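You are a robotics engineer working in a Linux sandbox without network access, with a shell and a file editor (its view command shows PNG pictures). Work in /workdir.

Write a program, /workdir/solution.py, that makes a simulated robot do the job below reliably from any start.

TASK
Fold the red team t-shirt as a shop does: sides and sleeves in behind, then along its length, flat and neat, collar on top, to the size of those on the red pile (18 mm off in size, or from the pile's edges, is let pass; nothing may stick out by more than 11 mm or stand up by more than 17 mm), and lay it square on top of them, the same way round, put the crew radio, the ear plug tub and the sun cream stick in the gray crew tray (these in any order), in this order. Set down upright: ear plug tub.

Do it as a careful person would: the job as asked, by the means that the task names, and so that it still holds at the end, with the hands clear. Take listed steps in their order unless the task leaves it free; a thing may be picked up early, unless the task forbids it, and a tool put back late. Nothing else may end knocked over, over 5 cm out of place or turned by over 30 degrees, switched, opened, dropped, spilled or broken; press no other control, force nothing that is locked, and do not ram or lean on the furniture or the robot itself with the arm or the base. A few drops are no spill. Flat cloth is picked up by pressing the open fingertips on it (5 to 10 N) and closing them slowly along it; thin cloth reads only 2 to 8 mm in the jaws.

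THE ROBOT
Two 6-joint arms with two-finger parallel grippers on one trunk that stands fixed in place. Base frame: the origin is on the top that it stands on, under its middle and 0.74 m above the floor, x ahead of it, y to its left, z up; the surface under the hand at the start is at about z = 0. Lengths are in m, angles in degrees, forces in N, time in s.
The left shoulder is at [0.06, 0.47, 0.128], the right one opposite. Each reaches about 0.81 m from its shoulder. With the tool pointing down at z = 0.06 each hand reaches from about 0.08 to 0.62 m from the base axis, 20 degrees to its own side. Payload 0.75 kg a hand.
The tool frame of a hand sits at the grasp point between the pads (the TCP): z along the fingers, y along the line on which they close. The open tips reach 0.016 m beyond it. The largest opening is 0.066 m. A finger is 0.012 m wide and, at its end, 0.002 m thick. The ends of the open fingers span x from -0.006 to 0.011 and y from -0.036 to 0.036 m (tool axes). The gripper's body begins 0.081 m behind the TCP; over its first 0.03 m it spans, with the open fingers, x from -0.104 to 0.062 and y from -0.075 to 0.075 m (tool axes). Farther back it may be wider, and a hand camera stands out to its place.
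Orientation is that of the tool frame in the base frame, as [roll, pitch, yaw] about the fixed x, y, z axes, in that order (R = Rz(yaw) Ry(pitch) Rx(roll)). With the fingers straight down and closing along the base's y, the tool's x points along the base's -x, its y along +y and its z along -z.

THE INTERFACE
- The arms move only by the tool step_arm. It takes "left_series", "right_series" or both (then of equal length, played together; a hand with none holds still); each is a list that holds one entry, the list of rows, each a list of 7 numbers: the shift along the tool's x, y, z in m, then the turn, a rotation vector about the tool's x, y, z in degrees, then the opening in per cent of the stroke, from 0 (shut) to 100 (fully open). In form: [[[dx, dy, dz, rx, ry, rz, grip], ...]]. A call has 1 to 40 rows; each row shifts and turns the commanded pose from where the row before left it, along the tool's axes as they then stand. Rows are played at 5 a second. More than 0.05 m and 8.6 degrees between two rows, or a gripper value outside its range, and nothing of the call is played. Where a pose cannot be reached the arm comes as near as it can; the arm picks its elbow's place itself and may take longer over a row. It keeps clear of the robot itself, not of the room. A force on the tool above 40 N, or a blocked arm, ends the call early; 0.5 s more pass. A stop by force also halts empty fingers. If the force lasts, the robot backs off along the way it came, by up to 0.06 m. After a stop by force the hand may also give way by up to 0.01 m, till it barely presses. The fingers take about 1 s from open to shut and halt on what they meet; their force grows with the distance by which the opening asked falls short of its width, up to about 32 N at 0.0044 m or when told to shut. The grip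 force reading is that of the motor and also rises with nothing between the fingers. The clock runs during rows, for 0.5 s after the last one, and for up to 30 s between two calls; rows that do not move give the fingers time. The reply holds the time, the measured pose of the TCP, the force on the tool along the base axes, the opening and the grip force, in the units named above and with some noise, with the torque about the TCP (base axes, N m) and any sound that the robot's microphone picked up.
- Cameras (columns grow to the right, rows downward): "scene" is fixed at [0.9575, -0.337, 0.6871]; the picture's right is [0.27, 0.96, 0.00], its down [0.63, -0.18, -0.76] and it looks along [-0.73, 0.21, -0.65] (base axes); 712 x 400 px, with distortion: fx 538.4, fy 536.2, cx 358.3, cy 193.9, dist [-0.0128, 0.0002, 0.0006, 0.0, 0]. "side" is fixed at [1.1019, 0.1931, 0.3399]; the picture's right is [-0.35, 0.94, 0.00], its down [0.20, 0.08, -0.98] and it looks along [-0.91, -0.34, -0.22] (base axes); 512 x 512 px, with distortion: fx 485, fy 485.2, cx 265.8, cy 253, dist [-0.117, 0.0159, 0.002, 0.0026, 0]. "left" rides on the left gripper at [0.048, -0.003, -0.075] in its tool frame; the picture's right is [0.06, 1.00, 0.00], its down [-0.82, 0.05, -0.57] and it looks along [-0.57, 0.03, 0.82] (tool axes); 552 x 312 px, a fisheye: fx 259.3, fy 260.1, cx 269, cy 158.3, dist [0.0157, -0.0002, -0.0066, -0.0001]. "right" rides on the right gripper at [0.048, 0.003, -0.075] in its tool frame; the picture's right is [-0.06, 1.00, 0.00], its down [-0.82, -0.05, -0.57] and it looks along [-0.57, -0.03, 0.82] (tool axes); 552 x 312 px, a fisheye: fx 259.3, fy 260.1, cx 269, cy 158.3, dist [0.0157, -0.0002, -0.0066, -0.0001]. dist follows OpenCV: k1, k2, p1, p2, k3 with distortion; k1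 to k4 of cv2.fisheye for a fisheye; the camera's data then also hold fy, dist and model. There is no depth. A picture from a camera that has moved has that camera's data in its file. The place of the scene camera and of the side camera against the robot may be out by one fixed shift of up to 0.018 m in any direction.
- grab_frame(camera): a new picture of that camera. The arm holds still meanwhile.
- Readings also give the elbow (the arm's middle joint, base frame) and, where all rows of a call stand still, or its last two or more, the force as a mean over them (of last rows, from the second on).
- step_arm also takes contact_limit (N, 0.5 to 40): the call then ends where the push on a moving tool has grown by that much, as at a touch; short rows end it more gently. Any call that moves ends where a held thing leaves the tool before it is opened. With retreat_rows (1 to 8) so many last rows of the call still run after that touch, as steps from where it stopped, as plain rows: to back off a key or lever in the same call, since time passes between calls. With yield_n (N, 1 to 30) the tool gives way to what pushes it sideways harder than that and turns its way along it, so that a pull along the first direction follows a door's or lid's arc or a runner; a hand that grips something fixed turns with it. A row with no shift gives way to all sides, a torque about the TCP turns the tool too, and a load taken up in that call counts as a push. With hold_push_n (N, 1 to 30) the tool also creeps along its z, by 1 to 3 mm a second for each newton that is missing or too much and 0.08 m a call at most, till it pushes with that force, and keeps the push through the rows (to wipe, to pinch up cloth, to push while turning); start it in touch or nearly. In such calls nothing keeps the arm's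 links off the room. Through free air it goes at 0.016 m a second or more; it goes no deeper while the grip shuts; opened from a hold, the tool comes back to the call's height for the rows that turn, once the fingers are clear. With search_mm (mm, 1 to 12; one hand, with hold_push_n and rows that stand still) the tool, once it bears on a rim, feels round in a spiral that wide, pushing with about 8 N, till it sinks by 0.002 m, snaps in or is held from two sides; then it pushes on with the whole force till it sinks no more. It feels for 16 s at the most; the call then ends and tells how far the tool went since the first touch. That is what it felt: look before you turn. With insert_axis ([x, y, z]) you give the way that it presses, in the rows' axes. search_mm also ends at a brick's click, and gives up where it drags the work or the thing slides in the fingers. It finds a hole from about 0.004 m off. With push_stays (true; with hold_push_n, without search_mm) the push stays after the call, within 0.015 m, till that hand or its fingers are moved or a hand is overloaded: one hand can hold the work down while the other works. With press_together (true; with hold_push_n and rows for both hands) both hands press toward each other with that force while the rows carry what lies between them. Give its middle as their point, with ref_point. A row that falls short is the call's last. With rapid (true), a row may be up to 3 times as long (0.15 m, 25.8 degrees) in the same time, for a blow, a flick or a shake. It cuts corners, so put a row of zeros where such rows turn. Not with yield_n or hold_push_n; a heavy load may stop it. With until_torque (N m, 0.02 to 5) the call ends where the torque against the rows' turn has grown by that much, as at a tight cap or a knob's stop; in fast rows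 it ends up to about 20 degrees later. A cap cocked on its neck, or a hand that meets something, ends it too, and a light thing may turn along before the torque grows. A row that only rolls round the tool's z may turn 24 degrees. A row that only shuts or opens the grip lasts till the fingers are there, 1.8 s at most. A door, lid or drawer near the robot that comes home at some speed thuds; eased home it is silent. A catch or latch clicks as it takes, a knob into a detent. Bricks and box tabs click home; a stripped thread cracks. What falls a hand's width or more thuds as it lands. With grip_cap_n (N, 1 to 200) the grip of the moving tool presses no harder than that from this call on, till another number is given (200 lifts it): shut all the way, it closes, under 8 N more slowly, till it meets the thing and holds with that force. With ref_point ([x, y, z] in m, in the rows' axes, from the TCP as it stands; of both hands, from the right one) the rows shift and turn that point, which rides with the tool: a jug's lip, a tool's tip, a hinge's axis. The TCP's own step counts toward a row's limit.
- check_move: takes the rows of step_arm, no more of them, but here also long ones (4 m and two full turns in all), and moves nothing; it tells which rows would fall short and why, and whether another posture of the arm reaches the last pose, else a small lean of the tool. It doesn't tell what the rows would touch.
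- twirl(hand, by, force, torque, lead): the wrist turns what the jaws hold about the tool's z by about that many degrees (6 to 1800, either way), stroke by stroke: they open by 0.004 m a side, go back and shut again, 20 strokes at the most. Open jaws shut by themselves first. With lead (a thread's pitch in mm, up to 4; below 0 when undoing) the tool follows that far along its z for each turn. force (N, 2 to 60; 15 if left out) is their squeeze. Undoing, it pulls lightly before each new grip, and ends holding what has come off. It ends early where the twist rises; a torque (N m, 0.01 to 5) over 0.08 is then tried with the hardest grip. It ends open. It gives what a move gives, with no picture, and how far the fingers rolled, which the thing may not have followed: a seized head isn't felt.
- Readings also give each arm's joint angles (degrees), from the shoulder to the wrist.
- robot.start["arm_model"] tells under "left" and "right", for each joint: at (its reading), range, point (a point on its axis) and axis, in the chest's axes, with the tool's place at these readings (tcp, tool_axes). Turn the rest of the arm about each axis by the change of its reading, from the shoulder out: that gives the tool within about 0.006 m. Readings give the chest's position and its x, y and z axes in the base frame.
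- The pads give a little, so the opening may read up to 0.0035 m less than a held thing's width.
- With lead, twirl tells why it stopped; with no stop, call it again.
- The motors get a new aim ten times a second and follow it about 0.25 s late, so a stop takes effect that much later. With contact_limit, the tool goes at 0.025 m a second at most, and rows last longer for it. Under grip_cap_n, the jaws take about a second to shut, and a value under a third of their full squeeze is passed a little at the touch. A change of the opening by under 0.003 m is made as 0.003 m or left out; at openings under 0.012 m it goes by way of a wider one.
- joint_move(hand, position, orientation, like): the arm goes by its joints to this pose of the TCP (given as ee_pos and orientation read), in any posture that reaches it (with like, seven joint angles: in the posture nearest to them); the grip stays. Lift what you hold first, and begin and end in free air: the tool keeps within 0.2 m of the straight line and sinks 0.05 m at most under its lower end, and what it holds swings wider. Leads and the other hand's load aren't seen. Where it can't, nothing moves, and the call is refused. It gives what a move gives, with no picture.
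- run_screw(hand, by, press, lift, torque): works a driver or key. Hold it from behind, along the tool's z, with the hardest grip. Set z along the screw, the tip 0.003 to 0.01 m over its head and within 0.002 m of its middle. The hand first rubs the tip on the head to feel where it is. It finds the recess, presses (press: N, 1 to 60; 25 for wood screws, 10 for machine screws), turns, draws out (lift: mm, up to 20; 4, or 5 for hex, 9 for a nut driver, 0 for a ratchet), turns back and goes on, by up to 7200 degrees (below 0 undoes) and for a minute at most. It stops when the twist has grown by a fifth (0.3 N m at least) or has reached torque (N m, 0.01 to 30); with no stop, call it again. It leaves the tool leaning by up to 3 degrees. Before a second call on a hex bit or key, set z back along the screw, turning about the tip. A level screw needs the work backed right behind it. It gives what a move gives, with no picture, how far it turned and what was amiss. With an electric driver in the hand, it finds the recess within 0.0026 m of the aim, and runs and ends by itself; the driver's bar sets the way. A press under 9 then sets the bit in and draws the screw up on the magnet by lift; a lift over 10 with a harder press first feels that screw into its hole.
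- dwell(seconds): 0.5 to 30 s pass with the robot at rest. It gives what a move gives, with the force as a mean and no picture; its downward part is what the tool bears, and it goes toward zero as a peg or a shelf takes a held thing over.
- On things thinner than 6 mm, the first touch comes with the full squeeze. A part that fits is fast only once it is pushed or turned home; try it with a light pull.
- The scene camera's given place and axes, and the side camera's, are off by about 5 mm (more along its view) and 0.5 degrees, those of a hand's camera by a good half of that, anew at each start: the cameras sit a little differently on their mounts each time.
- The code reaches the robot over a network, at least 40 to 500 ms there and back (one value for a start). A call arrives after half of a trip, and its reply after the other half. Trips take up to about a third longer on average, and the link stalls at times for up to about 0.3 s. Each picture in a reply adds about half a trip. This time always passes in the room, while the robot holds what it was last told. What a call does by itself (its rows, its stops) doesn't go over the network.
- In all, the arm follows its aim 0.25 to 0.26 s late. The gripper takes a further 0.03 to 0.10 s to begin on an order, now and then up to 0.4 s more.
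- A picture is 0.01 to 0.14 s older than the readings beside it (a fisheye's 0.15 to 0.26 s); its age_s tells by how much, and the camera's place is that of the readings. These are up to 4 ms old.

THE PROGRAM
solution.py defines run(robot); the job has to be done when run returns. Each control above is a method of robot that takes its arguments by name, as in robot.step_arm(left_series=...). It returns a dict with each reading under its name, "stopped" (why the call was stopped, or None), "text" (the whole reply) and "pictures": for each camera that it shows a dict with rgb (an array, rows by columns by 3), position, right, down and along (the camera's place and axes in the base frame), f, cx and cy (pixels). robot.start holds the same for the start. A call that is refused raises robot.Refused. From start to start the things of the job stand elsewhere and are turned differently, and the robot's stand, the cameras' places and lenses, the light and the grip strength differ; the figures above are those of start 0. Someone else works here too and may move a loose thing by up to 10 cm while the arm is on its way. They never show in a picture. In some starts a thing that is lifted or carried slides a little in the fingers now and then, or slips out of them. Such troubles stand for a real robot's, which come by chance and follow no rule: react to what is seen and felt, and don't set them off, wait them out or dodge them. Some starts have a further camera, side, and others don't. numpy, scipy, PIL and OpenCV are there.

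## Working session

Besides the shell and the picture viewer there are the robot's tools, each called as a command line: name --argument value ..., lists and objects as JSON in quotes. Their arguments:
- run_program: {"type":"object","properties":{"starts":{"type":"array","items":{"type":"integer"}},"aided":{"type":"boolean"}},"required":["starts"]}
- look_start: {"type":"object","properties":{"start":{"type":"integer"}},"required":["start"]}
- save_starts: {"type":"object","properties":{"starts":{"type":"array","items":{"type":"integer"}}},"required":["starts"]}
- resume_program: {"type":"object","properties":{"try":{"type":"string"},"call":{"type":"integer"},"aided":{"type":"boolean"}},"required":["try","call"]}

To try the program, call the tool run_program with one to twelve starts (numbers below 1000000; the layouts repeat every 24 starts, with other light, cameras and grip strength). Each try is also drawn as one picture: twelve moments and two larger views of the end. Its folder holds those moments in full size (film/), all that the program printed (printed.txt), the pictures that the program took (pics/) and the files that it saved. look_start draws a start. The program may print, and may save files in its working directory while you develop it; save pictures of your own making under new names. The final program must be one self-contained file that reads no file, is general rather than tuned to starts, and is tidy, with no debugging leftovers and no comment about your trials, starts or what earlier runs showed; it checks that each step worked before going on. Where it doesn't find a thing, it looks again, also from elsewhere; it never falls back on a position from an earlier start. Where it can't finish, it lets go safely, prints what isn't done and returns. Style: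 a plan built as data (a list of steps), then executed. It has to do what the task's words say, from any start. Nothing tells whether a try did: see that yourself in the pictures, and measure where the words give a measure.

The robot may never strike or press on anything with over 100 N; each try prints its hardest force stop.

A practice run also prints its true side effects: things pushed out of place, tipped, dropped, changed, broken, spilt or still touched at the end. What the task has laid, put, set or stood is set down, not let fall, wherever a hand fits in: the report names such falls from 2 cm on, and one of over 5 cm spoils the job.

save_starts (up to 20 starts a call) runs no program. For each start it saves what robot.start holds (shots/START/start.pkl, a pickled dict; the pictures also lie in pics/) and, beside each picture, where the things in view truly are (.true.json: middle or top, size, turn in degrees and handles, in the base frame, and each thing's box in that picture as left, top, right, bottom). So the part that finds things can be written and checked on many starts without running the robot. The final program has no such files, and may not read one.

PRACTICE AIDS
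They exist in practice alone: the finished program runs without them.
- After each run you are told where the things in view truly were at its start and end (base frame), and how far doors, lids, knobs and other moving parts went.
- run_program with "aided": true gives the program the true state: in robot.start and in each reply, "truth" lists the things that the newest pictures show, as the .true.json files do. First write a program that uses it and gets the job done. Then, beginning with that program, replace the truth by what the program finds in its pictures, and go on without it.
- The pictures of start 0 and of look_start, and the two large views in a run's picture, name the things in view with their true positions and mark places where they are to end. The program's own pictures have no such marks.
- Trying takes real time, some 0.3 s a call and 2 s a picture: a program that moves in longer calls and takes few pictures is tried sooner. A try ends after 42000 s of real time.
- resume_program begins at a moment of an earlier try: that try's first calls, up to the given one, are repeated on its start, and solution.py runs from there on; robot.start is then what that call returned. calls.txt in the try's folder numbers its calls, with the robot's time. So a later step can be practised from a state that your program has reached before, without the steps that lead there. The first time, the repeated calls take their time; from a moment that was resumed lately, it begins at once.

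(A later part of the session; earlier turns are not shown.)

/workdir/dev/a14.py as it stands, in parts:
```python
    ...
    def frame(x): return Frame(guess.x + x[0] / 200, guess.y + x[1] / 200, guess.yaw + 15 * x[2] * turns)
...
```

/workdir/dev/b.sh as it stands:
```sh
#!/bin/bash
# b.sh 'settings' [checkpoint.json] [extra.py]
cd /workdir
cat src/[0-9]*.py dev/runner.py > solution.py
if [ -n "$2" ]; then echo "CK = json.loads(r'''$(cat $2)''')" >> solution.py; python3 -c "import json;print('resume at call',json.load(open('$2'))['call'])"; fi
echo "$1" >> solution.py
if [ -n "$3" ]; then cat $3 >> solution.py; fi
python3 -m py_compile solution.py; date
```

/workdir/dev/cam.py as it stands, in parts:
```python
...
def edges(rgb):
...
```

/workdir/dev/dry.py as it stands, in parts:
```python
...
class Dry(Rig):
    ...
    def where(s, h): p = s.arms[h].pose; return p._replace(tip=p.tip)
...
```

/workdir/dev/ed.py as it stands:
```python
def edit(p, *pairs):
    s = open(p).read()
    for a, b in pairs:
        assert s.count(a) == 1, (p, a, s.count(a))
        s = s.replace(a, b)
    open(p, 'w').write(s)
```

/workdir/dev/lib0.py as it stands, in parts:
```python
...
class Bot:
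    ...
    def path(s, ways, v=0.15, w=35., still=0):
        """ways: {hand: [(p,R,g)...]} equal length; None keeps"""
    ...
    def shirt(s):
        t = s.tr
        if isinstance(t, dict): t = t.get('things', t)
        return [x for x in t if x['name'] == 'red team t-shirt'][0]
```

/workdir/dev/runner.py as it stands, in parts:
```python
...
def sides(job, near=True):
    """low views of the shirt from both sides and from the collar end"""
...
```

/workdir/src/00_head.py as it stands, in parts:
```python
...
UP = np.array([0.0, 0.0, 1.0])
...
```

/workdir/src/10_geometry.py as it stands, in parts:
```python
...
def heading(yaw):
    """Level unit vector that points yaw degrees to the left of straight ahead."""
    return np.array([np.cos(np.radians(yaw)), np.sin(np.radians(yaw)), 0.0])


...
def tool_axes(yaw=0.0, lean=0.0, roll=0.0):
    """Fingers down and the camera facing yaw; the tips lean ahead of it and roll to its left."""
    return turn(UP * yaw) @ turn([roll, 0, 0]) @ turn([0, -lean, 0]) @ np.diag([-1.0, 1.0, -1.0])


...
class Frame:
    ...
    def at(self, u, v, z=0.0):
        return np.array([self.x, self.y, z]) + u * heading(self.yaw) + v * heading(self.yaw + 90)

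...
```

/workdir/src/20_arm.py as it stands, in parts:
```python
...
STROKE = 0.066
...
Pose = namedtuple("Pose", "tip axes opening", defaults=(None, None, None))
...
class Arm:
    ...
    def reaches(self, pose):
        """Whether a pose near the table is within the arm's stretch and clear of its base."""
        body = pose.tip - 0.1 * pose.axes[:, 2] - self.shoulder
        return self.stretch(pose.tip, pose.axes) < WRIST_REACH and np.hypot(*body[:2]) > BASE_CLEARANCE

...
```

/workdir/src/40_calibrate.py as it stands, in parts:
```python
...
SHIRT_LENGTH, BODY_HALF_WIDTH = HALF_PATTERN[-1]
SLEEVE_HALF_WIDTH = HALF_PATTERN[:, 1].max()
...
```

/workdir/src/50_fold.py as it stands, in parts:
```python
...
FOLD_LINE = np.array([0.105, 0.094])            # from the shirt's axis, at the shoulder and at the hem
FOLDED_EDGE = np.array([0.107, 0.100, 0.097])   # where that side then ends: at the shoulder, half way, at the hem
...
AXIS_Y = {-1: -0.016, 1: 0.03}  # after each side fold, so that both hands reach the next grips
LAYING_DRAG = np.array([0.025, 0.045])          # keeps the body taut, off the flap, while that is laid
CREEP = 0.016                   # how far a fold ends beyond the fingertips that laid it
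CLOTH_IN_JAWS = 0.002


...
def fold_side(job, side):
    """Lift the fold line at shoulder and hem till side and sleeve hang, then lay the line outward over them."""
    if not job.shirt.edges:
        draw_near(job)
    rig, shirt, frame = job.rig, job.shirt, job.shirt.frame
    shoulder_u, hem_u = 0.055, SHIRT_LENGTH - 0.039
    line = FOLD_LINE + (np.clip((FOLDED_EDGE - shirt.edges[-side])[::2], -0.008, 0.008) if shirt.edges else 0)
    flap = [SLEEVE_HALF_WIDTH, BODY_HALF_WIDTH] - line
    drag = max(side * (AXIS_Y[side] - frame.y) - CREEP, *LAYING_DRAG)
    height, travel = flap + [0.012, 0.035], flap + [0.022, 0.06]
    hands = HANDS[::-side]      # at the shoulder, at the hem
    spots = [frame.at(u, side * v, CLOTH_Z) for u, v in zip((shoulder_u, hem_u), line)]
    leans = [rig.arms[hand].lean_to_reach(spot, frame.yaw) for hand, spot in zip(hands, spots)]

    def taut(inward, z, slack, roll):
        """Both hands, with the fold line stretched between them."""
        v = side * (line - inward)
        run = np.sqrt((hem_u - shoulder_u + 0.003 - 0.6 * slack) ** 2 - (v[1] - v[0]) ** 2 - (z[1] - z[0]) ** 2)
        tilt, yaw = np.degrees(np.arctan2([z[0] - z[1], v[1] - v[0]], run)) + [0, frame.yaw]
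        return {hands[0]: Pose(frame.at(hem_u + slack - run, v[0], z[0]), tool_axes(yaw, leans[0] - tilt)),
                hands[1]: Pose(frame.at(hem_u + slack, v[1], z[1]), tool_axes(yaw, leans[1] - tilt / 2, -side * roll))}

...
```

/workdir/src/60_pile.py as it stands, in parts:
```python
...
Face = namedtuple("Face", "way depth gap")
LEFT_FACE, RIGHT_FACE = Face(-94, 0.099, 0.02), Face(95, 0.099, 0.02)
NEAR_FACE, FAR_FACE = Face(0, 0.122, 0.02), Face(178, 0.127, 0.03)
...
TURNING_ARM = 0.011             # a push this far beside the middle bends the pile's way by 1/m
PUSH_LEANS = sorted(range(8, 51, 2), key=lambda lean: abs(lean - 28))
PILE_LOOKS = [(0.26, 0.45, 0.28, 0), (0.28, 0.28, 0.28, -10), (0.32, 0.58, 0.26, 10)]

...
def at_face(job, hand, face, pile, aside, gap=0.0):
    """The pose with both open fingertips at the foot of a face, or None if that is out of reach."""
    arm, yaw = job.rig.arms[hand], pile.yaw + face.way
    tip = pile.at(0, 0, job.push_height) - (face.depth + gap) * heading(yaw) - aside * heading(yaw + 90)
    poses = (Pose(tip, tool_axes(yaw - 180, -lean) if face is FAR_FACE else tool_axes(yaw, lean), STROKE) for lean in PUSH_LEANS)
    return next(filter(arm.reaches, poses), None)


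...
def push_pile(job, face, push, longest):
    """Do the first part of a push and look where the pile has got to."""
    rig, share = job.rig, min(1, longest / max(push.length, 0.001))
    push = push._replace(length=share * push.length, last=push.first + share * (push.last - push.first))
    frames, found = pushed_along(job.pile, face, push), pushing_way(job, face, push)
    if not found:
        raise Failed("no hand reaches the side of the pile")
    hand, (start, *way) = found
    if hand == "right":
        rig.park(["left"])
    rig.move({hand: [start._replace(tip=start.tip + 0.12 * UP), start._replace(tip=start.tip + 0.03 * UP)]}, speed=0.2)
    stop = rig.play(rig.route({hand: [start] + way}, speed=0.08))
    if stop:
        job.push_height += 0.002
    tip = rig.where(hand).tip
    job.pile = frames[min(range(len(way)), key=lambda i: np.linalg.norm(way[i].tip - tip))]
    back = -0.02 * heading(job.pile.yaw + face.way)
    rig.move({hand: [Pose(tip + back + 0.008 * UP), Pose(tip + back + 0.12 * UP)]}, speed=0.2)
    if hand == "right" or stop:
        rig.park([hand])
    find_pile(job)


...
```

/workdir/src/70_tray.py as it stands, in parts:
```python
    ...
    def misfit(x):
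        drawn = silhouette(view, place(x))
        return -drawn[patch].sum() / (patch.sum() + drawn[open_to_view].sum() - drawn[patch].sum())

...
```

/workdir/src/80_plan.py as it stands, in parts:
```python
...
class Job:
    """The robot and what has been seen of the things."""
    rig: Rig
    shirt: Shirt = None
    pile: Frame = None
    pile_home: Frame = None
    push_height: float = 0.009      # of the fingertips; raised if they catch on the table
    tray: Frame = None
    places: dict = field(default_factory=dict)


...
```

```bash
cd /workdir && cat > dev/wd.py <<'E'
import re,glob,json,sys,numpy as np
for a in sys.argv[1:]:
  for d in sorted(glob.glob(f'runs/{a}*')):
    step=None; print(d[5:]); fit=None
    for l in open(d+'/log.txt'):
        if l.startswith('== '): step=l.split()[1]
        if l.startswith('   shirt fit'): fit=re.sub(r' misfit.*','',l[15:].strip())
        m=re.match(r'   TRUE shirt corners (.*) own (.*) neck (.*) top (.*)',l)
        if m and step in('right','left','length','lay','return'):
            C,O,N=[np.array(json.loads(x),float) for x in m.groups()[:3]]; C=C[:,:2]
            c=C.mean(0); far=C[np.argsort(np.linalg.norm(C-N[:2],axis=1))[2:]].mean(0); near=2*c-far
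            u=(far-near)/np.linalg.norm(far-near) if step!='right' else np.array([1.,0]); v=np.array([-u[1],u[0]])
            Q=np.c_[(C-N[:2])@u,(C-N[:2])@v]; Q=Q[np.lexsort((Q[:,1]>0,Q[:,0]>Q[:,0].mean()))].round().astype(int)
            print(f'  {step:7}from neck: near R{Q[0].tolist()} L{Q[1].tolist()} far R{Q[2].tolist()} L{Q[3].tolist()}  w {Q[1,1]-Q[0,1]}/{Q[3,1]-Q[2,1]} top {m[4]} | {fit}')
E
python3 dev/wd.py 055 056 064 065
```

```text
055_start144
  right  from neck: near R[18, -99] L[89, 278] far R[475, -91] L[478, 191]  w 377/282 top 0.022 | (77,-17,0.8) len 504 skew -3 -1:[104, 93, 94]
  left   from neck: near R[17, -108] L[12, 112] far R[475, -102] L[472, 105]  w 220/207 top 0.021 | (84,37,1.2) len 494 skew -2 -1:[111, 103, 104] 1:[111, 103, 104]
  length from neck: near R[10, -109] L[20, 112] far R[225, -100] L[224, 102]  w 221/202 top 0.042 | (99,39,0.1) len 239 skew -1 -1:[108, 111, 100] 1:[107, 114, 98]
  lay    from neck: near R[-6, -114] L[1, 101] far R[223, -105] L[229, 93]  w 215/198 top 0.068 | (365,34,4.8) len 238 skew 9 -1:[108, 109, 88] 1:[113, 99, 93]
  return from neck: near R[-7, -114] L[1, 100] far R[222, -107] L[229, 93]  w 214/200 top 0.069 | (230,492,27.2) len 242 skew 1 -1:[111, 104, 97] 1:[111, 104, 96]
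056_start133
  right  from neck: near R[18, -102] L[89, 277] far R[473, -95] L[478, 187]  w 379/282 top 0.022 | (72,-14,0.1) len 503 skew -2 -1:[107, 96, 92]
  left   from neck: near R[15, -108] L[12, 111] far R[475, -104] L[468, 107]  w 219/211 top 0.022 | (80,39,0.3) len 492 skew -2 -1:[110, 104, 103] 1:[111, 101, 104]
  length from neck: near R[16, -106] L[11, 111] far R[230, -99] L[226, 104]  w 217/203 top 0.04 | (90,39,0.4) len 247 skew 3 -1:[107, 103, 102] 1:[102, 114, 97]
  lay    from neck: near R[8, -109] L[3, 110] far R[227, -101] L[226, 102]  w 219/203 top 0.069 | (367,26,5.5) len 245 skew 10 -1:[107, 108, 87] 1:[108, 106, 89]
  return from neck: near R[3, -101] L[-1, 109] far R[224, -98] L[225, 106]  w 210/204 top 0.069 | (341,424,0.2) len 250 skew 12 -1:[109, 102, 99] 1:[109, 102, 99]
056_start146
  right  from neck: near R[15, -101] L[91, 277] far R[480, -91] L[479, 188]  w 378/279 top 0.02 | (77,-64,0.6) len 502 skew 0 -1:[102, 96, 94]
  left   from neck: near R[20, -120] L[13, 108] far R[476, -117] L[468, 105]  w 228/222 top 0.022 | (81,24,-0.1) len 493 skew -3 -1:[116, 110, 109] 1:[116, 110, 108]
  length from neck: near R[15, -110] L[14, 107] far R[220, -113] L[220, 109]  w 217/222 top 0.042 | (94,20,0.7) len 243 skew 1 -1:[113, 113, 106] 1:[113, 113, 106]
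  lay    from neck: near R[18, -120] L[9, 114] far R[217, -111] L[226, 105]  w 234/216 top 0.07 | (362,18,3.5) len 249 skew 3 -1:[108, 114, 87] 1:[114, 103, 93]
  return from neck: near R[-3, -110] L[5, 113] far R[225, -106] L[221, 109]  w 223/215 top 0.068 | (277,400,0.0) len 263 skew -2 -1:[104, 115, 100] 1:[107, 109, 103]
064_start146
  lay    from neck: near R[-2, -110] L[5, 116] far R[226, -105] L[223, 112]  w 226/217 top 0.07 | (361,24,2.7) len 242 skew 5 -1:[111, 121, 91] 1:[119, 106, 99]
  return from neck: near R[-3, -103] L[4, 125] far R[226, -98] L[220, 120]  w 228/218 top 0.072 | (281,402,-2.2) len 246 skew -1 -1:[112, 113, 101] 1:[114, 108, 103]
065_start150
  right  from neck: near R[16, -98] L[90, 276] far R[477, -86] L[478, 188]  w 374/274 top 0.021 | (76,-17,0.4) len 504 skew -4 -1:[105, 89, 91]
  left   from neck: near R[16, -118] L[15, 106] far R[473, -104] L[470, 92]  w 224/196 top 0.023 | (85,34,2.2) len 492 skew -1 -1:[111, 103, 98] 1:[111, 102, 99]
  length from neck: near R[16, -115] L[17, 104] far R[224, -104] L[219, 94]  w 219/198 top 0.043 | (99,35,1.5) len 240 skew -1 -1:[113, 106, 99] 1:[111, 110, 97]
  lay    from neck: near R[0, -107] L[3, 95] far R[227, -105] L[224, 93]  w 202/198 top 0.072 | (365,41,4.2) len 239 skew -0 -1:[110, 109, 89] 1:[115, 98, 94]
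  return from neck: near R[-3, -109] L[0, 85] far R[224, -111] L[224, 86]  w 194/197 top 0.086 | (210,439,27.7) len 238 skew -15 -1:[100, 108, 88] 1:[104, 101, 91]
065_start153
  right  from neck: near R[17, -105] L[94, 275] far R[473, -97] L[480, 177]  w 380/274 top 0.022 | (76,-16,0.8) len 499 skew 2 -1:[104, 98, 100]
  left   from neck: near R[16, -119] L[9, 99] far R[472, -115] L[466, 95]  w 218/210 top 0.023 | (80,44,-0.7) len 490 skew -4 -1:[113, 107, 104] 1:[114, 104, 105]
  length from neck: near R[8, -117] L[16, 96] far R[225, -108] L[223, 87]  w 213/195 top 0.047 | (94,37,0.2) len 240 skew 2 -1:[107, 111, 98] 1:[107, 112, 98]
  lay    from neck: near R[0, -108] L[2, 109] far R[231, -100] L[228, 101]  w 217/201 top 0.07 | (361,30,2.6) len 239 skew 0 -1:[115, 109, 91] 1:[117, 105, 93]
  return from neck: near R[1, -104] L[1, 113] far R[229, -98] L[228, 106]  w 217/204 top 0.07 | (235,565,-14.8) len 244 skew 3 -1:[114, 112, 91] 1:[117, 105, 94]
065_start158
  right  from neck: near R[14, -101] L[92, 276] far R[477, -95] L[480, 182]  w 377/277 top 0.02 | (79,-56,-0.1) len 504 skew -4 -1:[105, 95, 95]
  left   from neck: near R[20, -120] L[15, 109] far R[478, -117] L[471, 106]  w 229/223 top 0.022 | (86,24,-0.8) len 493 skew -0 -1:[112, 110, 109] 1:[114, 107, 111]
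  length from neck: near R[17, -111] L[12, 109] far R[230, -107] L[225, 106]  w 220/213 top 0.041 | (96,24,-1.3) len 243 skew -4 -1:[102, 121, 101] 1:[107, 111, 106]
  lay    from neck: near R[-5, -106] L[0, 119] far R[221, -101] L[223, 114]  w 225/215 top 0.069 | (363,16,-0.8) len 241 skew -0 -1:[114, 111, 94] 1:[117, 104, 98]
  return from neck: near R[-4, -104] L[0, 123] far R[224, -98] L[222, 117]  w 227/215 top 0.067 | (251,383,16.7) len 242 skew -1 -1:[117, 109, 100] 1:[117, 108, 100]
```

```bash
cd /workdir
python3 - <<'E'
import sys; sys.path.insert(0,'dev')
from ed import edit
edit('src/50_fold.py', ('''    line = FOLD_LINE + (np.clip((FOLDED_EDGE - shirt.edges[-side])[::2], -0.008, 0.008) if shirt.edges else 0)
    flap = [SLEEVE_HALF_WIDTH, BODY_HALF_WIDTH] - line
    drag = max(side * (AXIS_Y[side] - frame.y) - CREEP, *LAYING_DRAG)
''','''    drag = max(side * (AXIS_Y[side] - frame.y) - CREEP, *LAYING_DRAG)
    line = FOLD_LINE
    if shirt.edges:
        line = line + np.clip((FOLDED_EDGE - shirt.edges[-side])[::2], -0.008, 0.008) - UNROLLING * (drag - 0.04)
    flap = [SLEEVE_HALF_WIDTH, BODY_HALF_WIDTH] - line
'''),('''CLOTH_IN_JAWS = 0.002
''','''UNROLLING = 0.33                # the share of a drag by which the other side's fold rolls open
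CLOTH_IN_JAWS = 0.002
'''))
edit('src/60_pile.py', ('Face(-94, 0.099, 0.02), Face(95, 0.099, 0.02)','Face(-92, 0.107, 0.02), Face(95, 0.099, 0.02)'),
('''PUSH_LEANS = sorted(range(8, 51, 2), key=lambda lean: abs(lean - 28))
''','''# The fingertips push as low as they can, since higher up they climb the pile's sloping sides.
PUSH_CLEARANCE = 0.002
TIP_CORNERS = np.array([-0.002, 0.0085])        # along the tool's x
'''),
('''    tip = pile.at(0, 0, job.push_height) - (face.depth + gap) * heading(yaw) - aside * heading(yaw + 90)
    poses = (Pose(tip, tool_axes(yaw - 180, -lean) if face is FAR_FACE else tool_axes(yaw, lean), STROKE) for lean in PUSH_LEANS)
    return next(filter(arm.reaches, poses), None)
''','''    foot = pile.at(0, 0, PUSH_CLEARANCE + job.push_lift) - (face.depth + gap) * heading(yaw) - aside * heading(yaw + 90)
    best_lean = 28 if job.shirt.level else 18
    for lean in sorted(range(8, 51, 2), key=lambda lean: abs(lean - best_lean)):
        axes = tool_axes(yaw - 180, -lean) if face is FAR_FACE else tool_axes(yaw, lean)
        pose = Pose(foot - min(TIP_CORNERS * axes[2, 0]) * UP, axes, STROKE)
        if arm.reaches(pose):
            return pose
    return None
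'''),
('''    if stop:
        job.push_height += 0.002
    tip = rig.where(hand).tip
''','''    tip = rig.where(hand).tip
    caught = stop and np.linalg.norm(tip - start.tip) < face.gap + 0.03
    job.push_lift = min(job.push_lift + 0.002, 0.006) if caught else 0
'''))
edit('src/80_plan.py', ("    push_height: float = 0.009      # of the fingertips; raised if they catch on the table\n","    push_lift: float = 0.0          # of the fingertips, after they have caught on the table\n"))
E
grep -n "push_height\|PUSH_LEANS" src/*.py dev/dry.py; python3 dev/dry.py 2>&1 | tail -30
```

```text
14 x0 0.077 y 0.00 pile(0.350,0.420,5) pkg(0.087,0.030); 
    fetch(0.35,0.42,5)(0.38,0.30,8)(0.48,0.30,4)(0.48,0.18,1)(0.48,0.06,0)(0.48,0.03,0); 
    return(0.45,0.16,5)(0.45,0.18,5)(0.44,0.20,6)(0.37,0.38,11)(0.35,0.42,5)
15 x0 0.127 y 0.05 pile(0.414,0.472,5) pkg(0.080,0.045); 
    fetch(0.41,0.47,5)(0.44,0.35,7)(0.45,0.31,4)(0.48,0.31,4)(0.48,0.19,1)(0.47,0.07,0)(0.47,0.05,0); 
    return(0.45,0.18,5)(0.44,0.21,6)(0.42,0.40,3)(0.41,0.47,5)
16 x0 0.077 y 0.05 pile(0.380,0.485,-17) pkg(0.087,0.045); 
    fetch(0.38,0.48,-17)(0.38,0.37,2)(0.39,0.30,4)(0.48,0.31,4)(0.48,0.19,1)(0.48,0.07,0)(0.48,0.05,-0); 
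    return(0.45,0.18,5)(0.45,0.20,5)(0.39,0.38,0)(0.38,0.49,-16)
17 x0 0.077 y 0.05 pile(0.350,0.502,19) pkg(0.087,0.045); 
    fetch(0.35,0.50,19)(0.40,0.39,19)(0.43,0.31,5)(0.48,0.31,4)(0.48,0.19,1)(0.48,0.07,0)(0.48,0.05,0); 
    return(0.45,0.18,5)(0.45,0.20,5)(0.40,0.38,14)(0.35,0.50,19)
18 x0 0.077 y 0.00 pile(0.405,0.422,-13) pkg(0.087,0.030); 
    fetch(0.41,0.42,-13)(0.41,0.30,4)(0.48,0.30,4)(0.48,0.18,1)(0.48,0.06,0)(0.48,0.03,0); 
    return(0.45,0.16,5)(0.45,0.18,5)(0.44,0.20,6)(0.41,0.39,-8)(0.41,0.42,-13)
19 x0 0.127 y 0.05 pile(0.381,0.474,7) pkg(0.080,0.045); 
    fetch(0.38,0.47,7)(0.41,0.36,10)(0.42,0.31,4)(0.48,0.31,4)(0.48,0.19,1)(0.47,0.07,0)(0.47,0.05,-0); 
    return(0.45,0.18,5)(0.44,0.21,6)(0.40,0.39,7)(0.38,0.47,7)
20 x0 0.077 y 0.10 pile(0.329,0.533,24) pkg(0.087,0.045); 
    fetch(0.33,0.53,24)(0.39,0.43,24)(0.44,0.32,8)(0.48,0.32,4)(0.48,0.20,2)(0.48,0.08,0)(0.48,0.05,0); 
    return(0.45,0.18,5)(0.45,0.20,5)(0.40,0.38,15)(0.33,0.53,24)
21 x0 0.077 y 0.05 pile(0.360,0.520,5) pkg(0.087,0.045); 
    fetch(0.36,0.52,5)(0.39,0.41,14)(0.42,0.31,5)(0.48,0.31,4)(0.48,0.19,1)(0.48,0.07,0)(0.48,0.05,-0); 
    return(0.45,0.18,5)(0.45,0.20,5)(0.40,0.38,9)(0.36,0.52,5)
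22 x0 0.127 y 0.05 pile(0.382,0.471,13) pkg(0.080,0.045); 
    fetch(0.38,0.47,13)(0.42,0.36,11)(0.43,0.31,5)(0.48,0.31,4)(0.48,0.19,1)(0.47,0.07,0)(0.47,0.05,-0); 
    return(0.45,0.18,5)(0.44,0.21,6)(0.40,0.39,10)(0.38,0.47,13)
23 x0 0.127 y 0.10 pile(0.429,0.519,15) pkg(0.080,0.045); 
    fetch(0.43,0.52,15)(0.46,0.40,10)(0.47,0.31,4)(0.47,0.19,2)(0.47,0.07,0)(0.47,0.05,0); 
    return(0.45,0.18,5)(0.44,0.21,6)(0.44,0.40,2)(0.43,0.52,14)
```

```bash
cd /workdir && dev/b.sh "SIDES=()"; nproc
```

```text
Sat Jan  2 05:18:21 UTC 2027
2
```

run_program --starts '[150,164,162,160,148,151]' --aided true

```text
start 150: the program ran to its end; ended at 469 s after 251 calls; force stops 0; side effects: none; picture: runs/068_start150/film.png
truly, at the start (base frame, m): red team t-shirt middle [0.321, 0.05, 0.002], its own corners (two of the hem, then the upper outer ends) [[0.581, -0.132, 0.002], [0.581, 0.232, 0.003], [0.194, 0.324, 0.003], [0.194, -0.224, 0.003]], the middle of its top edge [0.097, 0.05, 0.002], 100% lying open; crew radio middle [0.505, -0.224, 0.015], turned 74.0 degrees; gray crew tray top [0.335, -0.35, 0.004], turned 90.0 degrees; ear plug tub middle [0.508, -0.324, 0.023], turned 78.0 degrees; sun cream stick middle [0.516, -0.421, 0.035], turned 109.0 degrees; folded team t-shirt middle [0.322, 0.493, 0.031], turned 117.0 degrees; folded team t-shirt middle [0.325, 0.491, 0.01], turned 115.0 degrees; gray crew tray middle [0.335, -0.35, 0.015], turned 90.0 degrees
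truly, at the end (base frame, m): red team t-shirt middle [0.325, 0.502, 0.052], its own corners (two of the hem, then the upper outer ends) [[0.241, 0.411, 0.043], [0.2, 0.483, 0.05], [0.297, 0.437, 0.055], [0.279, 0.508, 0.046]], the middle of its top edge [0.226, 0.436, 0.045], 29% lying open; crew radio middle [0.32, -0.319, 0.019], turned 90.0 degrees; gray crew tray top [0.335, -0.35, 0.004], turned 90.0 degrees; ear plug tub middle [0.377, -0.395, 0.027], turned 68.0 degrees; sun cream stick middle [0.288, -0.399, 0.039], turned 120.0 degrees; folded team t-shirt middle [0.334, 0.509, 0.031], turned 119.0 degrees; folded team t-shirt middle [0.324, 0.504, 0.01], turned 119.0 degrees; gray crew tray middle [0.335, -0.35, 0.015], turned 90.0 degrees
== end t=468 real=1955 call=251

start 164: the program ran to its end; ended at 577 s after 255 calls; force stops 0; side effects: none; picture: runs/068_start164/film.png
truly, at the start (base frame, m): red team t-shirt middle [0.321, 0.1, 0.002], its own corners (two of the hem, then the upper outer ends) [[0.581, -0.082, 0.002], [0.581, 0.282, 0.003], [0.194, 0.374, 0.003], [0.194, -0.174, 0.003]], the middle of its top edge [0.097, 0.1, 0.002], 100% lying open; crew radio middle [0.508, -0.21, 0.015], turned 91.0 degrees; gray crew tray top [0.335, -0.3, 0.004], turned 90.0 degrees; ear plug tub middle [0.491, -0.293, 0.023], turned 87.0 degrees; sun cream stick middle [0.391, -0.425, 0.035], turned 86.0 degrees; folded team t-shirt middle [0.329, 0.533, 0.031], turned 114.0 degrees; folded team t-shirt middle [0.332, 0.529, 0.01], turned 111.0 degrees; gray crew tray middle [0.335, -0.3, 0.015], turned 90.0 degrees
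truly, at the end (base frame, m): red team t-shirt middle [0.343, 0.545, 0.051], its own corners (two of the hem, then the upper outer ends) [[0.25, 0.456, 0.045], [0.21, 0.524, 0.045], [0.311, 0.487, 0.053], [0.288, 0.558, 0.051]], the middle of its top edge [0.241, 0.507, 0.048], 29% lying open; crew radio middle [0.32, -0.269, 0.019], turned 91.0 degrees; gray crew tray top [0.335, -0.3, 0.004], turned 90.0 degrees; ear plug tub middle [0.377, -0.344, 0.027], turned 98.0 degrees; sun cream stick middle [0.287, -0.347, 0.039], turned 26.0 degrees; gray crew tray middle [0.335, -0.3, 0.015], turned 90.0 degrees; folded team t-shirt middle [0.343, 0.553, 0.031], turned 113.0 degrees; folded team t-shirt middle [0.341, 0.544, 0.01], turned 113.0 degrees
Not done: lay the shirt square on the pile (the shirt does not lie square on the pile)
== end t=574 real=1959 call=255

start 162: the program ran to its end; ended at 448 s after 244 calls; force stops 0; side effects: none; picture: runs/068_start162/film.png
truly, at the start (base frame, m): red team t-shirt middle [0.321, 0.0, 0.002], its own corners (two of the hem, then the upper outer ends) [[0.581, -0.182, 0.002], [0.581, 0.182, 0.003], [0.194, 0.274, 0.003], [0.194, -0.274, 0.003]], the middle of its top edge [0.097, 0.0, 0.002], 100% lying open; crew radio middle [0.463, -0.238, 0.015], turned 105.0 degrees; gray crew tray top [0.335, -0.4, 0.004], turned 90.0 degrees; ear plug tub middle [0.528, -0.411, 0.023], turned 65.0 degrees; sun cream stick middle [0.464, -0.324, 0.035], turned 81.0 degrees; folded team t-shirt middle [0.405, 0.422, 0.031], turned 77.0 degrees; folded team t-shirt middle [0.407, 0.423, 0.01], turned 74.0 degrees; gray crew tray middle [0.335, -0.4, 0.015], turned 90.0 degrees
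truly, at the end (base frame, m): red team t-shirt middle [0.411, 0.419, 0.052], its own corners (two of the hem, then the upper outer ends) [[0.288, 0.379, 0.052], [0.294, 0.453, 0.052], [0.352, 0.373, 0.055], [0.378, 0.464, 0.051]], the middle of its top edge [0.297, 0.437, 0.051], 28% lying open; crew radio middle [0.321, -0.368, 0.019], turned 90.0 degrees; gray crew tray top [0.335, -0.4, 0.004], turned 90.0 degrees; ear plug tub middle [0.378, -0.444, 0.027], turned 106.0 degrees; sun cream stick middle [0.291, -0.449, 0.039], turned 51.0 degrees; folded team t-shirt middle [0.408, 0.425, 0.031], turned 82.0 degrees; folded team t-shirt middle [0.403, 0.43, 0.01], turned 81.0 degrees; gray crew tray middle [0.335, -0.4, 0.015], turned 90.0 degrees
   STOP 84 step_arm stopped in row 9 (left hand): the held thing left the tool; the commanded pose is now the measured one | time_s: 130.1 left_ee_pos: [0.3404, 0.1021, 0.0243] left_orientation: [180.0, 35.3, 91.8] left_ft_force: [-1.4, 1.1, 2.9] left_wrist_torque: [0.06, -0.14, 0.05] left_width: 0.0148 left_grip_force: 1.0 left_joint angles: [42.4, 19.2, 0.0, 113.7, 52.0, 31.7, -87.5] left_elbow: [0.1752, 0.3661, 0.392] 
== end t=446 real=1858 call=244

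start 160: the program ran to its end; ended at 453 s after 263 calls; force stops 0; side effects: none; picture: runs/068_start160/film.png
truly, at the start (base frame, m): red team t-shirt middle [0.321, 0.05, 0.002], its own corners (two of the hem, then the upper outer ends) [[0.581, -0.132, 0.002], [0.581, 0.232, 0.003], [0.194, 0.324, 0.003], [0.194, -0.224, 0.003]], the middle of its top edge [0.097, 0.05, 0.002], 100% lying open; crew radio middle [0.372, -0.196, 0.015], turned 69.0 degrees; gray crew tray top [0.335, -0.35, 0.004], turned 90.0 degrees; ear plug tub middle [0.492, -0.316, 0.023], turned 80.0 degrees; sun cream stick middle [0.476, -0.453, 0.035], turned 111.0 degrees; gray crew tray middle [0.335, -0.35, 0.015], turned 90.0 degrees
truly, at the end (base frame, m): red team t-shirt middle [0.384, 0.488, 0.051], its own corners (two of the hem, then the upper outer ends) [[0.251, 0.472, 0.048], [0.296, 0.567, 0.052], [0.316, 0.471, 0.053], [0.34, 0.526, 0.048]], the middle of its top edge [0.265, 0.499, 0.049], 30% lying open; crew radio middle [0.319, -0.32, 0.019], turned 90.0 degrees; gray crew tray top [0.335, -0.35, 0.004], turned 90.0 degrees; ear plug tub middle [0.375, -0.395, 0.027], turned 70.0 degrees; sun cream stick middle [0.288, -0.399, 0.039], turned 121.0 degrees; folded team t-shirt middle [0.383, 0.488, 0.031], turned 80.0 degrees; gray crew tray middle [0.335, -0.35, 0.015], turned 90.0 degrees; folded team t-shirt middle [0.377, 0.496, 0.01], turned 80.0 degrees
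== end t=452 real=1949 call=263

start 148: the program ran to its end; ended at 452 s after 253 calls; force stops 0; side effects: none; picture: runs/068_start148/film.png
truly, at the start (base frame, m): red team t-shirt middle [0.321, 0.05, 0.002], its own corners (two of the hem, then the upper outer ends) [[0.581, -0.132, 0.002], [0.581, 0.232, 0.003], [0.194, 0.324, 0.003], [0.194, -0.224, 0.003]], the middle of its top edge [0.097, 0.05, 0.002], 100% lying open; crew radio middle [0.504, -0.226, 0.015], turned 84.0 degrees; gray crew tray top [0.335, -0.35, 0.004], turned 90.0 degrees; ear plug tub middle [0.504, -0.359, 0.023], turned 110.0 degrees; sun cream stick middle [0.48, -0.448, 0.035], turned 98.0 degrees; folded team t-shirt middle [0.397, 0.485, 0.031], turned 78.0 degrees; folded team t-shirt middle [0.399, 0.486, 0.01], turned 75.0 degrees; gray crew tray middle [0.335, -0.35, 0.015], turned 90.0 degrees
truly, at the end (base frame, m): red team t-shirt middle [0.402, 0.49, 0.052], its own corners (two of the hem, then the upper outer ends) [[0.277, 0.473, 0.052], [0.293, 0.54, 0.054], [0.344, 0.47, 0.055], [0.372, 0.535, 0.05]], the middle of its top edge [0.285, 0.517, 0.053], 29% lying open; crew radio middle [0.318, -0.322, 0.019], turned 90.0 degrees; gray crew tray top [0.335, -0.35, 0.004], turned 90.0 degrees; ear plug tub middle [0.376, -0.396, 0.027], turned 151.0 degrees; sun cream stick middle [0.286, -0.401, 0.039], turned 108.0 degrees; gray crew tray middle [0.335, -0.35, 0.015], turned 90.0 degrees; folded team t-shirt middle [0.409, 0.496, 0.031], turned 79.0 degrees; folded team t-shirt middle [0.401, 0.497, 0.01], turned 76.0 degrees
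== end t=450 real=1982 call=253

start 151: the program ran to its end; ended at 533 s after 304 calls; force stops 0; side effects: none; picture: runs/068_start151/film.png
truly, at the start (base frame, m): red team t-shirt middle [0.371, 0.05, 0.002], its own corners (two of the hem, then the upper outer ends) [[0.631, -0.132, 0.002], [0.631, 0.232, 0.003], [0.244, 0.324, 0.003], [0.244, -0.224, 0.003]], the middle of its top edge [0.147, 0.05, 0.002], 100% lying open; crew radio middle [0.572, -0.248, 0.015], turned 88.0 degrees; gray crew tray top [0.385, -0.35, 0.004], turned 90.0 degrees; ear plug tub middle [0.521, -0.332, 0.023], turned 91.0 degrees; sun cream stick middle [0.578, -0.406, 0.035], turned 102.0 degrees; gray crew tray middle [0.385, -0.35, 0.015], turned 90.0 degrees
truly, at the end (base frame, m): red team t-shirt middle [0.235, 0.036, 0.014], its own corners (two of the hem, then the upper outer ends) [[0.267, -0.017, 0.001], [0.265, 0.07, 0.001], [0.186, -0.002, 0.012], [0.191, 0.062, 0.009]], the middle of its top edge [0.105, 0.047, 0.002], 29% lying open; crew radio middle [0.369, -0.318, 0.019], turned 91.0 degrees; gray crew tray top [0.385, -0.35, 0.004], turned 90.0 degrees; ear plug tub middle [0.425, -0.393, 0.027], turned 133.0 degrees; sun cream stick middle [0.338, -0.398, 0.039], turned 112.0 degrees; folded team t-shirt middle [0.373, 0.479, 0.031], turned 113.0 degrees; folded team t-shirt middle [0.367, 0.477, 0.01], turned 113.0 degrees; gray crew tray middle [0.385, -0.35, 0.015], turned 90.0 degrees
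   STOP 90 step_arm stopped in row 9 (left hand): the held thing left the tool; the commanded pose is now the measured one | time_s: 126.9 left_ee_pos: [0.3407, 0.1307, 0.0268] left_orientation: [-178.4, 36.2, 96.9] left_ft_force: [-0.5, 0.2, 2.3] left_wrist_torque: [0.07, -0.15, 0.08] left_width: 0.0133 left_grip_force: 1.2 left_joint angles: [39.2, 15.9, 0.0, 119.2, 56.6, 31.0, -90.8] left_elbow: [0.168, 0.382, 0.4001] 
Not done: bring the pile within reach of both hands (the pile does not get in line with the shirt)
Not done: lay the shirt square on the pile
== end t=532 real=1059 call=304
```

```bash
cd /workdir; python3 dev/ev.py 068
```

```text
##### 068_start148 real 1982 home fit (395,487,-12.6) misfit 0.9 seen 0.98
 shirt@0 (77,52,0.2) len 504 skew 0 w   
 right@48 (75,-17,0.9) len 503 skew -2 -1:[100, 93, 94] misfit 0.9 seen 0.87 w 3.5/3.9 3.5/4.0  top 0.021
 left@63 (80,38,1.2) len 495 skew -0 -1:[107, 103, 99] 1:[108, 101, 101] misfit 1.0 seen 0.95 w 2.9/3.0  top 0.021
 length@78 (94,40,1.1) len 238 skew -1 -1:[104, 109, 100] 1:[103, 110, 99] misfit 1.2 seen 0.94 w 6.8/4.2  top 0.043
 fetch@92 fit (494,48,1.3) misfit 1.6 seen 0.87 w  pushes 7 top 0.043
     true piles [([497, 46, 31], 92.0), ([490, 48, 10], 91.0)]
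 lay@132 (353,39,3.4) len 240 skew 5 -1:[107, 111, 94] 1:[113, 99, 100] misfit 1.4 seen 0.82 w 3.8/4.5 3.8/4.4  top 0.076
 return@152 (264,520,-11.5) len 245 skew 2 -1:[109, 107, 100] 1:[109, 106, 100] misfit 0.8 seen 0.90 w  pushes 8 top 0.07
     true piles [([409, 496, 31], 79.0), ([401, 497, 10], 76.0)]
   on pile (return): corners [[-103, 115], [-123, -112], [104, -109], [107, 95]] own [[-125, -48], [-122, 21], [-59, -38], [-44, 31]] z [52, 54, 55, 50] neck [-126, -3]
##### 068_start150 real 1955 home fit (324,493,27.2) misfit 0.7 seen 0.95
 shirt@0 (80,50,-0.1) len 504 skew 0 w   
 right@48 (75,-21,1.1) len 503 skew -3 -1:[102, 88, 91] misfit 1.0 seen 0.80 w 3.5/3.2 3.2/3.2 3.5/3.2  top 0.024
 left@63 (82,42,0.7) len 493 skew -2 -1:[106, 97, 106] 1:[105, 100, 104] misfit 1.3 seen 0.97 w 3.5/3.8  top 0.024
 length@78 (92,43,0.5) len 246 skew 4 -1:[105, 102, 98] 1:[100, 112, 93] misfit 0.9 seen 0.99 w 7.2/6.7  top 0.04
 fetch@92 fit (493,47,3.3) misfit 1.3 seen 0.86 w  pushes 6 top 0.04
     true piles [([494, 49, 31], 94.0), ([485, 48, 10], 93.0)]
 lay@127 (358,36,3.6) len 242 skew -0 -1:[115, 102, 84] 1:[117, 98, 86] misfit 2.2 seen 0.86 w 6.1/6.7  top 0.07
 return@147 (208,432,30.1) len 246 skew -1 -1:[113, 97, 95] 1:[110, 101, 92] misfit 0.6 seen 0.91 w  pushes 9 top 0.07
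     true piles [([334, 509, 31], 119.0), ([324, 504, 10], 119.0)]
   on pile (return): corners [[97, 95], [-120, 108], [-123, -104], [103, -98]] own [[-129, -41], [-130, 42], [-67, -45], [-49, 26]] z [43, 50, 55, 46] neck [-130, -11]
##### 068_start151 real 1059 home fit (374,473,20.2) misfit 0.7 seen 0.94
 shirt@0 (131,51,0.2) len 504 skew 0 w   
 right@48 (75,-16,1.5) len 499 skew 2 -1:[104, 98, 102] misfit 1.3 seen 0.86 w 3.4/3.1  top 0.023
 left@69 (77,35,0.8) len 492 skew -1 -1:[114, 106, 103] 1:[113, 107, 102] misfit 0.8 seen 0.94 w 3.1/3.4 3.1/3.1  top 0.023
 length@84 (89,45,-2.1) len 245 skew -5 -1:[109, 116, 99] 1:[111, 113, 101] misfit 1.0 seen 0.97 w 13.3/16.0 5.1/6.8  top 0.038
     ! STOP 90 step_arm stopped in row 9 (left hand): the held thing left the tool; the commanded pose is now the mea
 fetch@101 fit (506,27,-1.9) misfit 1.1 seen 0.89 w  pushes 16 top 0.038
     ! Not done: bring the pile within reach of both hands (the pile does not get in line with the shirt)
     ! Not done: lay the shirt square on the pile
 return@201 fit (372,481,22.7) misfit 0.7 seen 0.94 w  pushes 7 top 0.038
     true piles [([373, 479, 31], 113.0), ([367, 477, 10], 113.0)]
   on pile (return): corners [[-171, -299], [-366, -204], [-449, -403], [-250, -486]] own [[-291, -415], [-259, -334], [-360, -370], [-330, -313]] z [1, 1, 12, 9] neck [-415, -293]
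##### 068_start160 real 1949 home fit (384,481,-17.9) misfit 1.0 seen 0.98
 shirt@0 (80,48,-0.2) len 504 skew 0 w   
 right@48 (74,-11,-0.3) len 505 skew -5 -1:[106, 94, 94] misfit 0.7 seen 0.80 w 3.6/3.6 3.5/3.6 3.6/3.6  top 0.022
 left@63 (84,43,-0.4) len 491 skew -3 -1:[107, 104, 103] 1:[109, 100, 104] misfit 1.1 seen 0.92 w 3.9/3.6  top 0.022
 length@78 (94,36,1.3) len 246 skew 5 -1:[108, 106, 100] 1:[104, 113, 97] misfit 1.5 seen 0.94 w 6.9/5.7 7.0/5.7  top 0.04
 fetch@92 fit (497,51,1.9) misfit 1.2 seen 0.88 w  pushes 6 top 0.04
     true piles [([498, 55, 31], 93.0), ([490, 56, 10], 92.0)]
 lay@127 (362,45,2.2) len 242 skew 6 -1:[119, 109, 90] 1:[120, 107, 90] misfit 1.6 seen 0.89 w 6.3/5.3 6.2/5.2  top 0.069
 return@147 (251,512,-12.3) len 247 skew 3 -1:[117, 102, 98] 1:[115, 108, 95] misfit 0.7 seen 0.90 w  pushes 10 top 0.069
     true piles [([377, 496, 10], 80.0)]
   on pile (return): corners [[-91, 113], [-94, -125], [118, -113], [125, 86]] own [[-120, -46], [-92, 56], [-56, -35], [-42, 23]] z [48, 52, 53, 48] neck [-111, -16]
##### 068_start162 real 1858 home fit (405,422,-13.1) misfit 0.6 seen 0.95
 shirt@0 (79,-1,0.2) len 504 skew 0 w   
 right@48 (76,-65,0.8) len 505 skew -3 -1:[101, 96, 96] misfit 0.6 seen 0.85 w 3.9/3.9  top 0.02
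 left@63 (81,15,0.8) len 494 skew -1 -1:[107, 96, 103] 1:[105, 99, 102] misfit 1.2 seen 0.89 w 3.1/4.3 3.1/3.9  top 0.023
 length@78 (91,30,-3.3) len 243 skew -5 -1:[94, 115, 96] 1:[99, 105, 100] misfit 1.4 seen 0.92 w 14.8/15.2 6.6/6.6 6.2/6.6  top 0.039
     ! STOP 84 step_arm stopped in row 9 (left hand): the held thing left the tool; the commanded pose is now the mea
 fetch@95 fit (485,7,-1.1) misfit 1.4 seen 0.84 w  pushes 6 top 0.039
     true piles [([486, 7, 31], 90.0), ([482, 12, 10], 89.0)]
 lay@130 (351,2,2.5) len 241 skew 5 -1:[115, 112, 87] 1:[114, 114, 86] misfit 1.4 seen 0.90 w 5.9/5.5  top 0.072
 return@150 (274,437,-7.1) len 243 skew 2 -1:[110, 100, 94] 1:[109, 101, 93] misfit 0.4 seen 0.91 w  pushes 7 top 0.072
     true piles [([408, 425, 31], 82.0), ([403, 430, 10], 81.0)]
   on pile (return): corners [[-114, 93], [-109, -116], [116, -102], [111, 95]] own [[-112, -62], [-117, 12], [-48, -59], [-35, 34]] z [52, 52, 55, 51] neck [-112, -4]
##### 068_start164 real 1959 home fit (331,534,23.5) misfit 0.5 seen 0.94
 shirt@0 (80,101,0.0) len 504 skew 0 w   
 right@48 (75,-15,0.9) len 505 skew -5 -1:[105, 94, 98] misfit 0.6 seen 0.83 w 3.6/3.8 3.6/3.6 3.6/3.8  top 0.02
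 left@63 (81,37,0.9) len 493 skew -6 -1:[108, 101, 98] 1:[107, 101, 98] misfit 0.9 seen 0.96 w 4.2/3.2 4.2/3.0  top 0.022
 length@78 (95,34,1.7) len 239 skew -0 -1:[109, 100, 99] 1:[107, 104, 98] misfit 1.6 seen 0.97 w 4.0/6.2 4.0/6.4  top 0.045
 fetch@92 fit (494,48,3.9) misfit 1.2 seen 0.87 w  pushes 7 top 0.045
     true piles [([493, 49, 31], 94.0), ([486, 46, 10], 94.0)]
 lay@132 (351,33,7.1) len 247 skew 2 -1:[111, 109, 90] 1:[110, 113, 88] misfit 1.6 seen 0.82 w 3.2/6.2 3.2/6.0  top 0.073
     ! Not done: lay the shirt square on the pile (the shirt does not lie square on the pile)
 return@160 (211,497,21.2) len 248 skew -3 -1:[109, 106, 91] 1:[111, 102, 93] misfit 0.6 seen 0.78 w  pushes 6 top 0.073
     true piles [([343, 553, 31], 113.0), ([341, 544, 10], 113.0)]
   on pile (return): corners [[97, 96], [-128, 91], [-119, -118], [109, -104]] own [[-124, -53], [-134, 25], [-55, -48], [-49, 26]] z [45, 45, 53, 51] neck [-112, -2]
```

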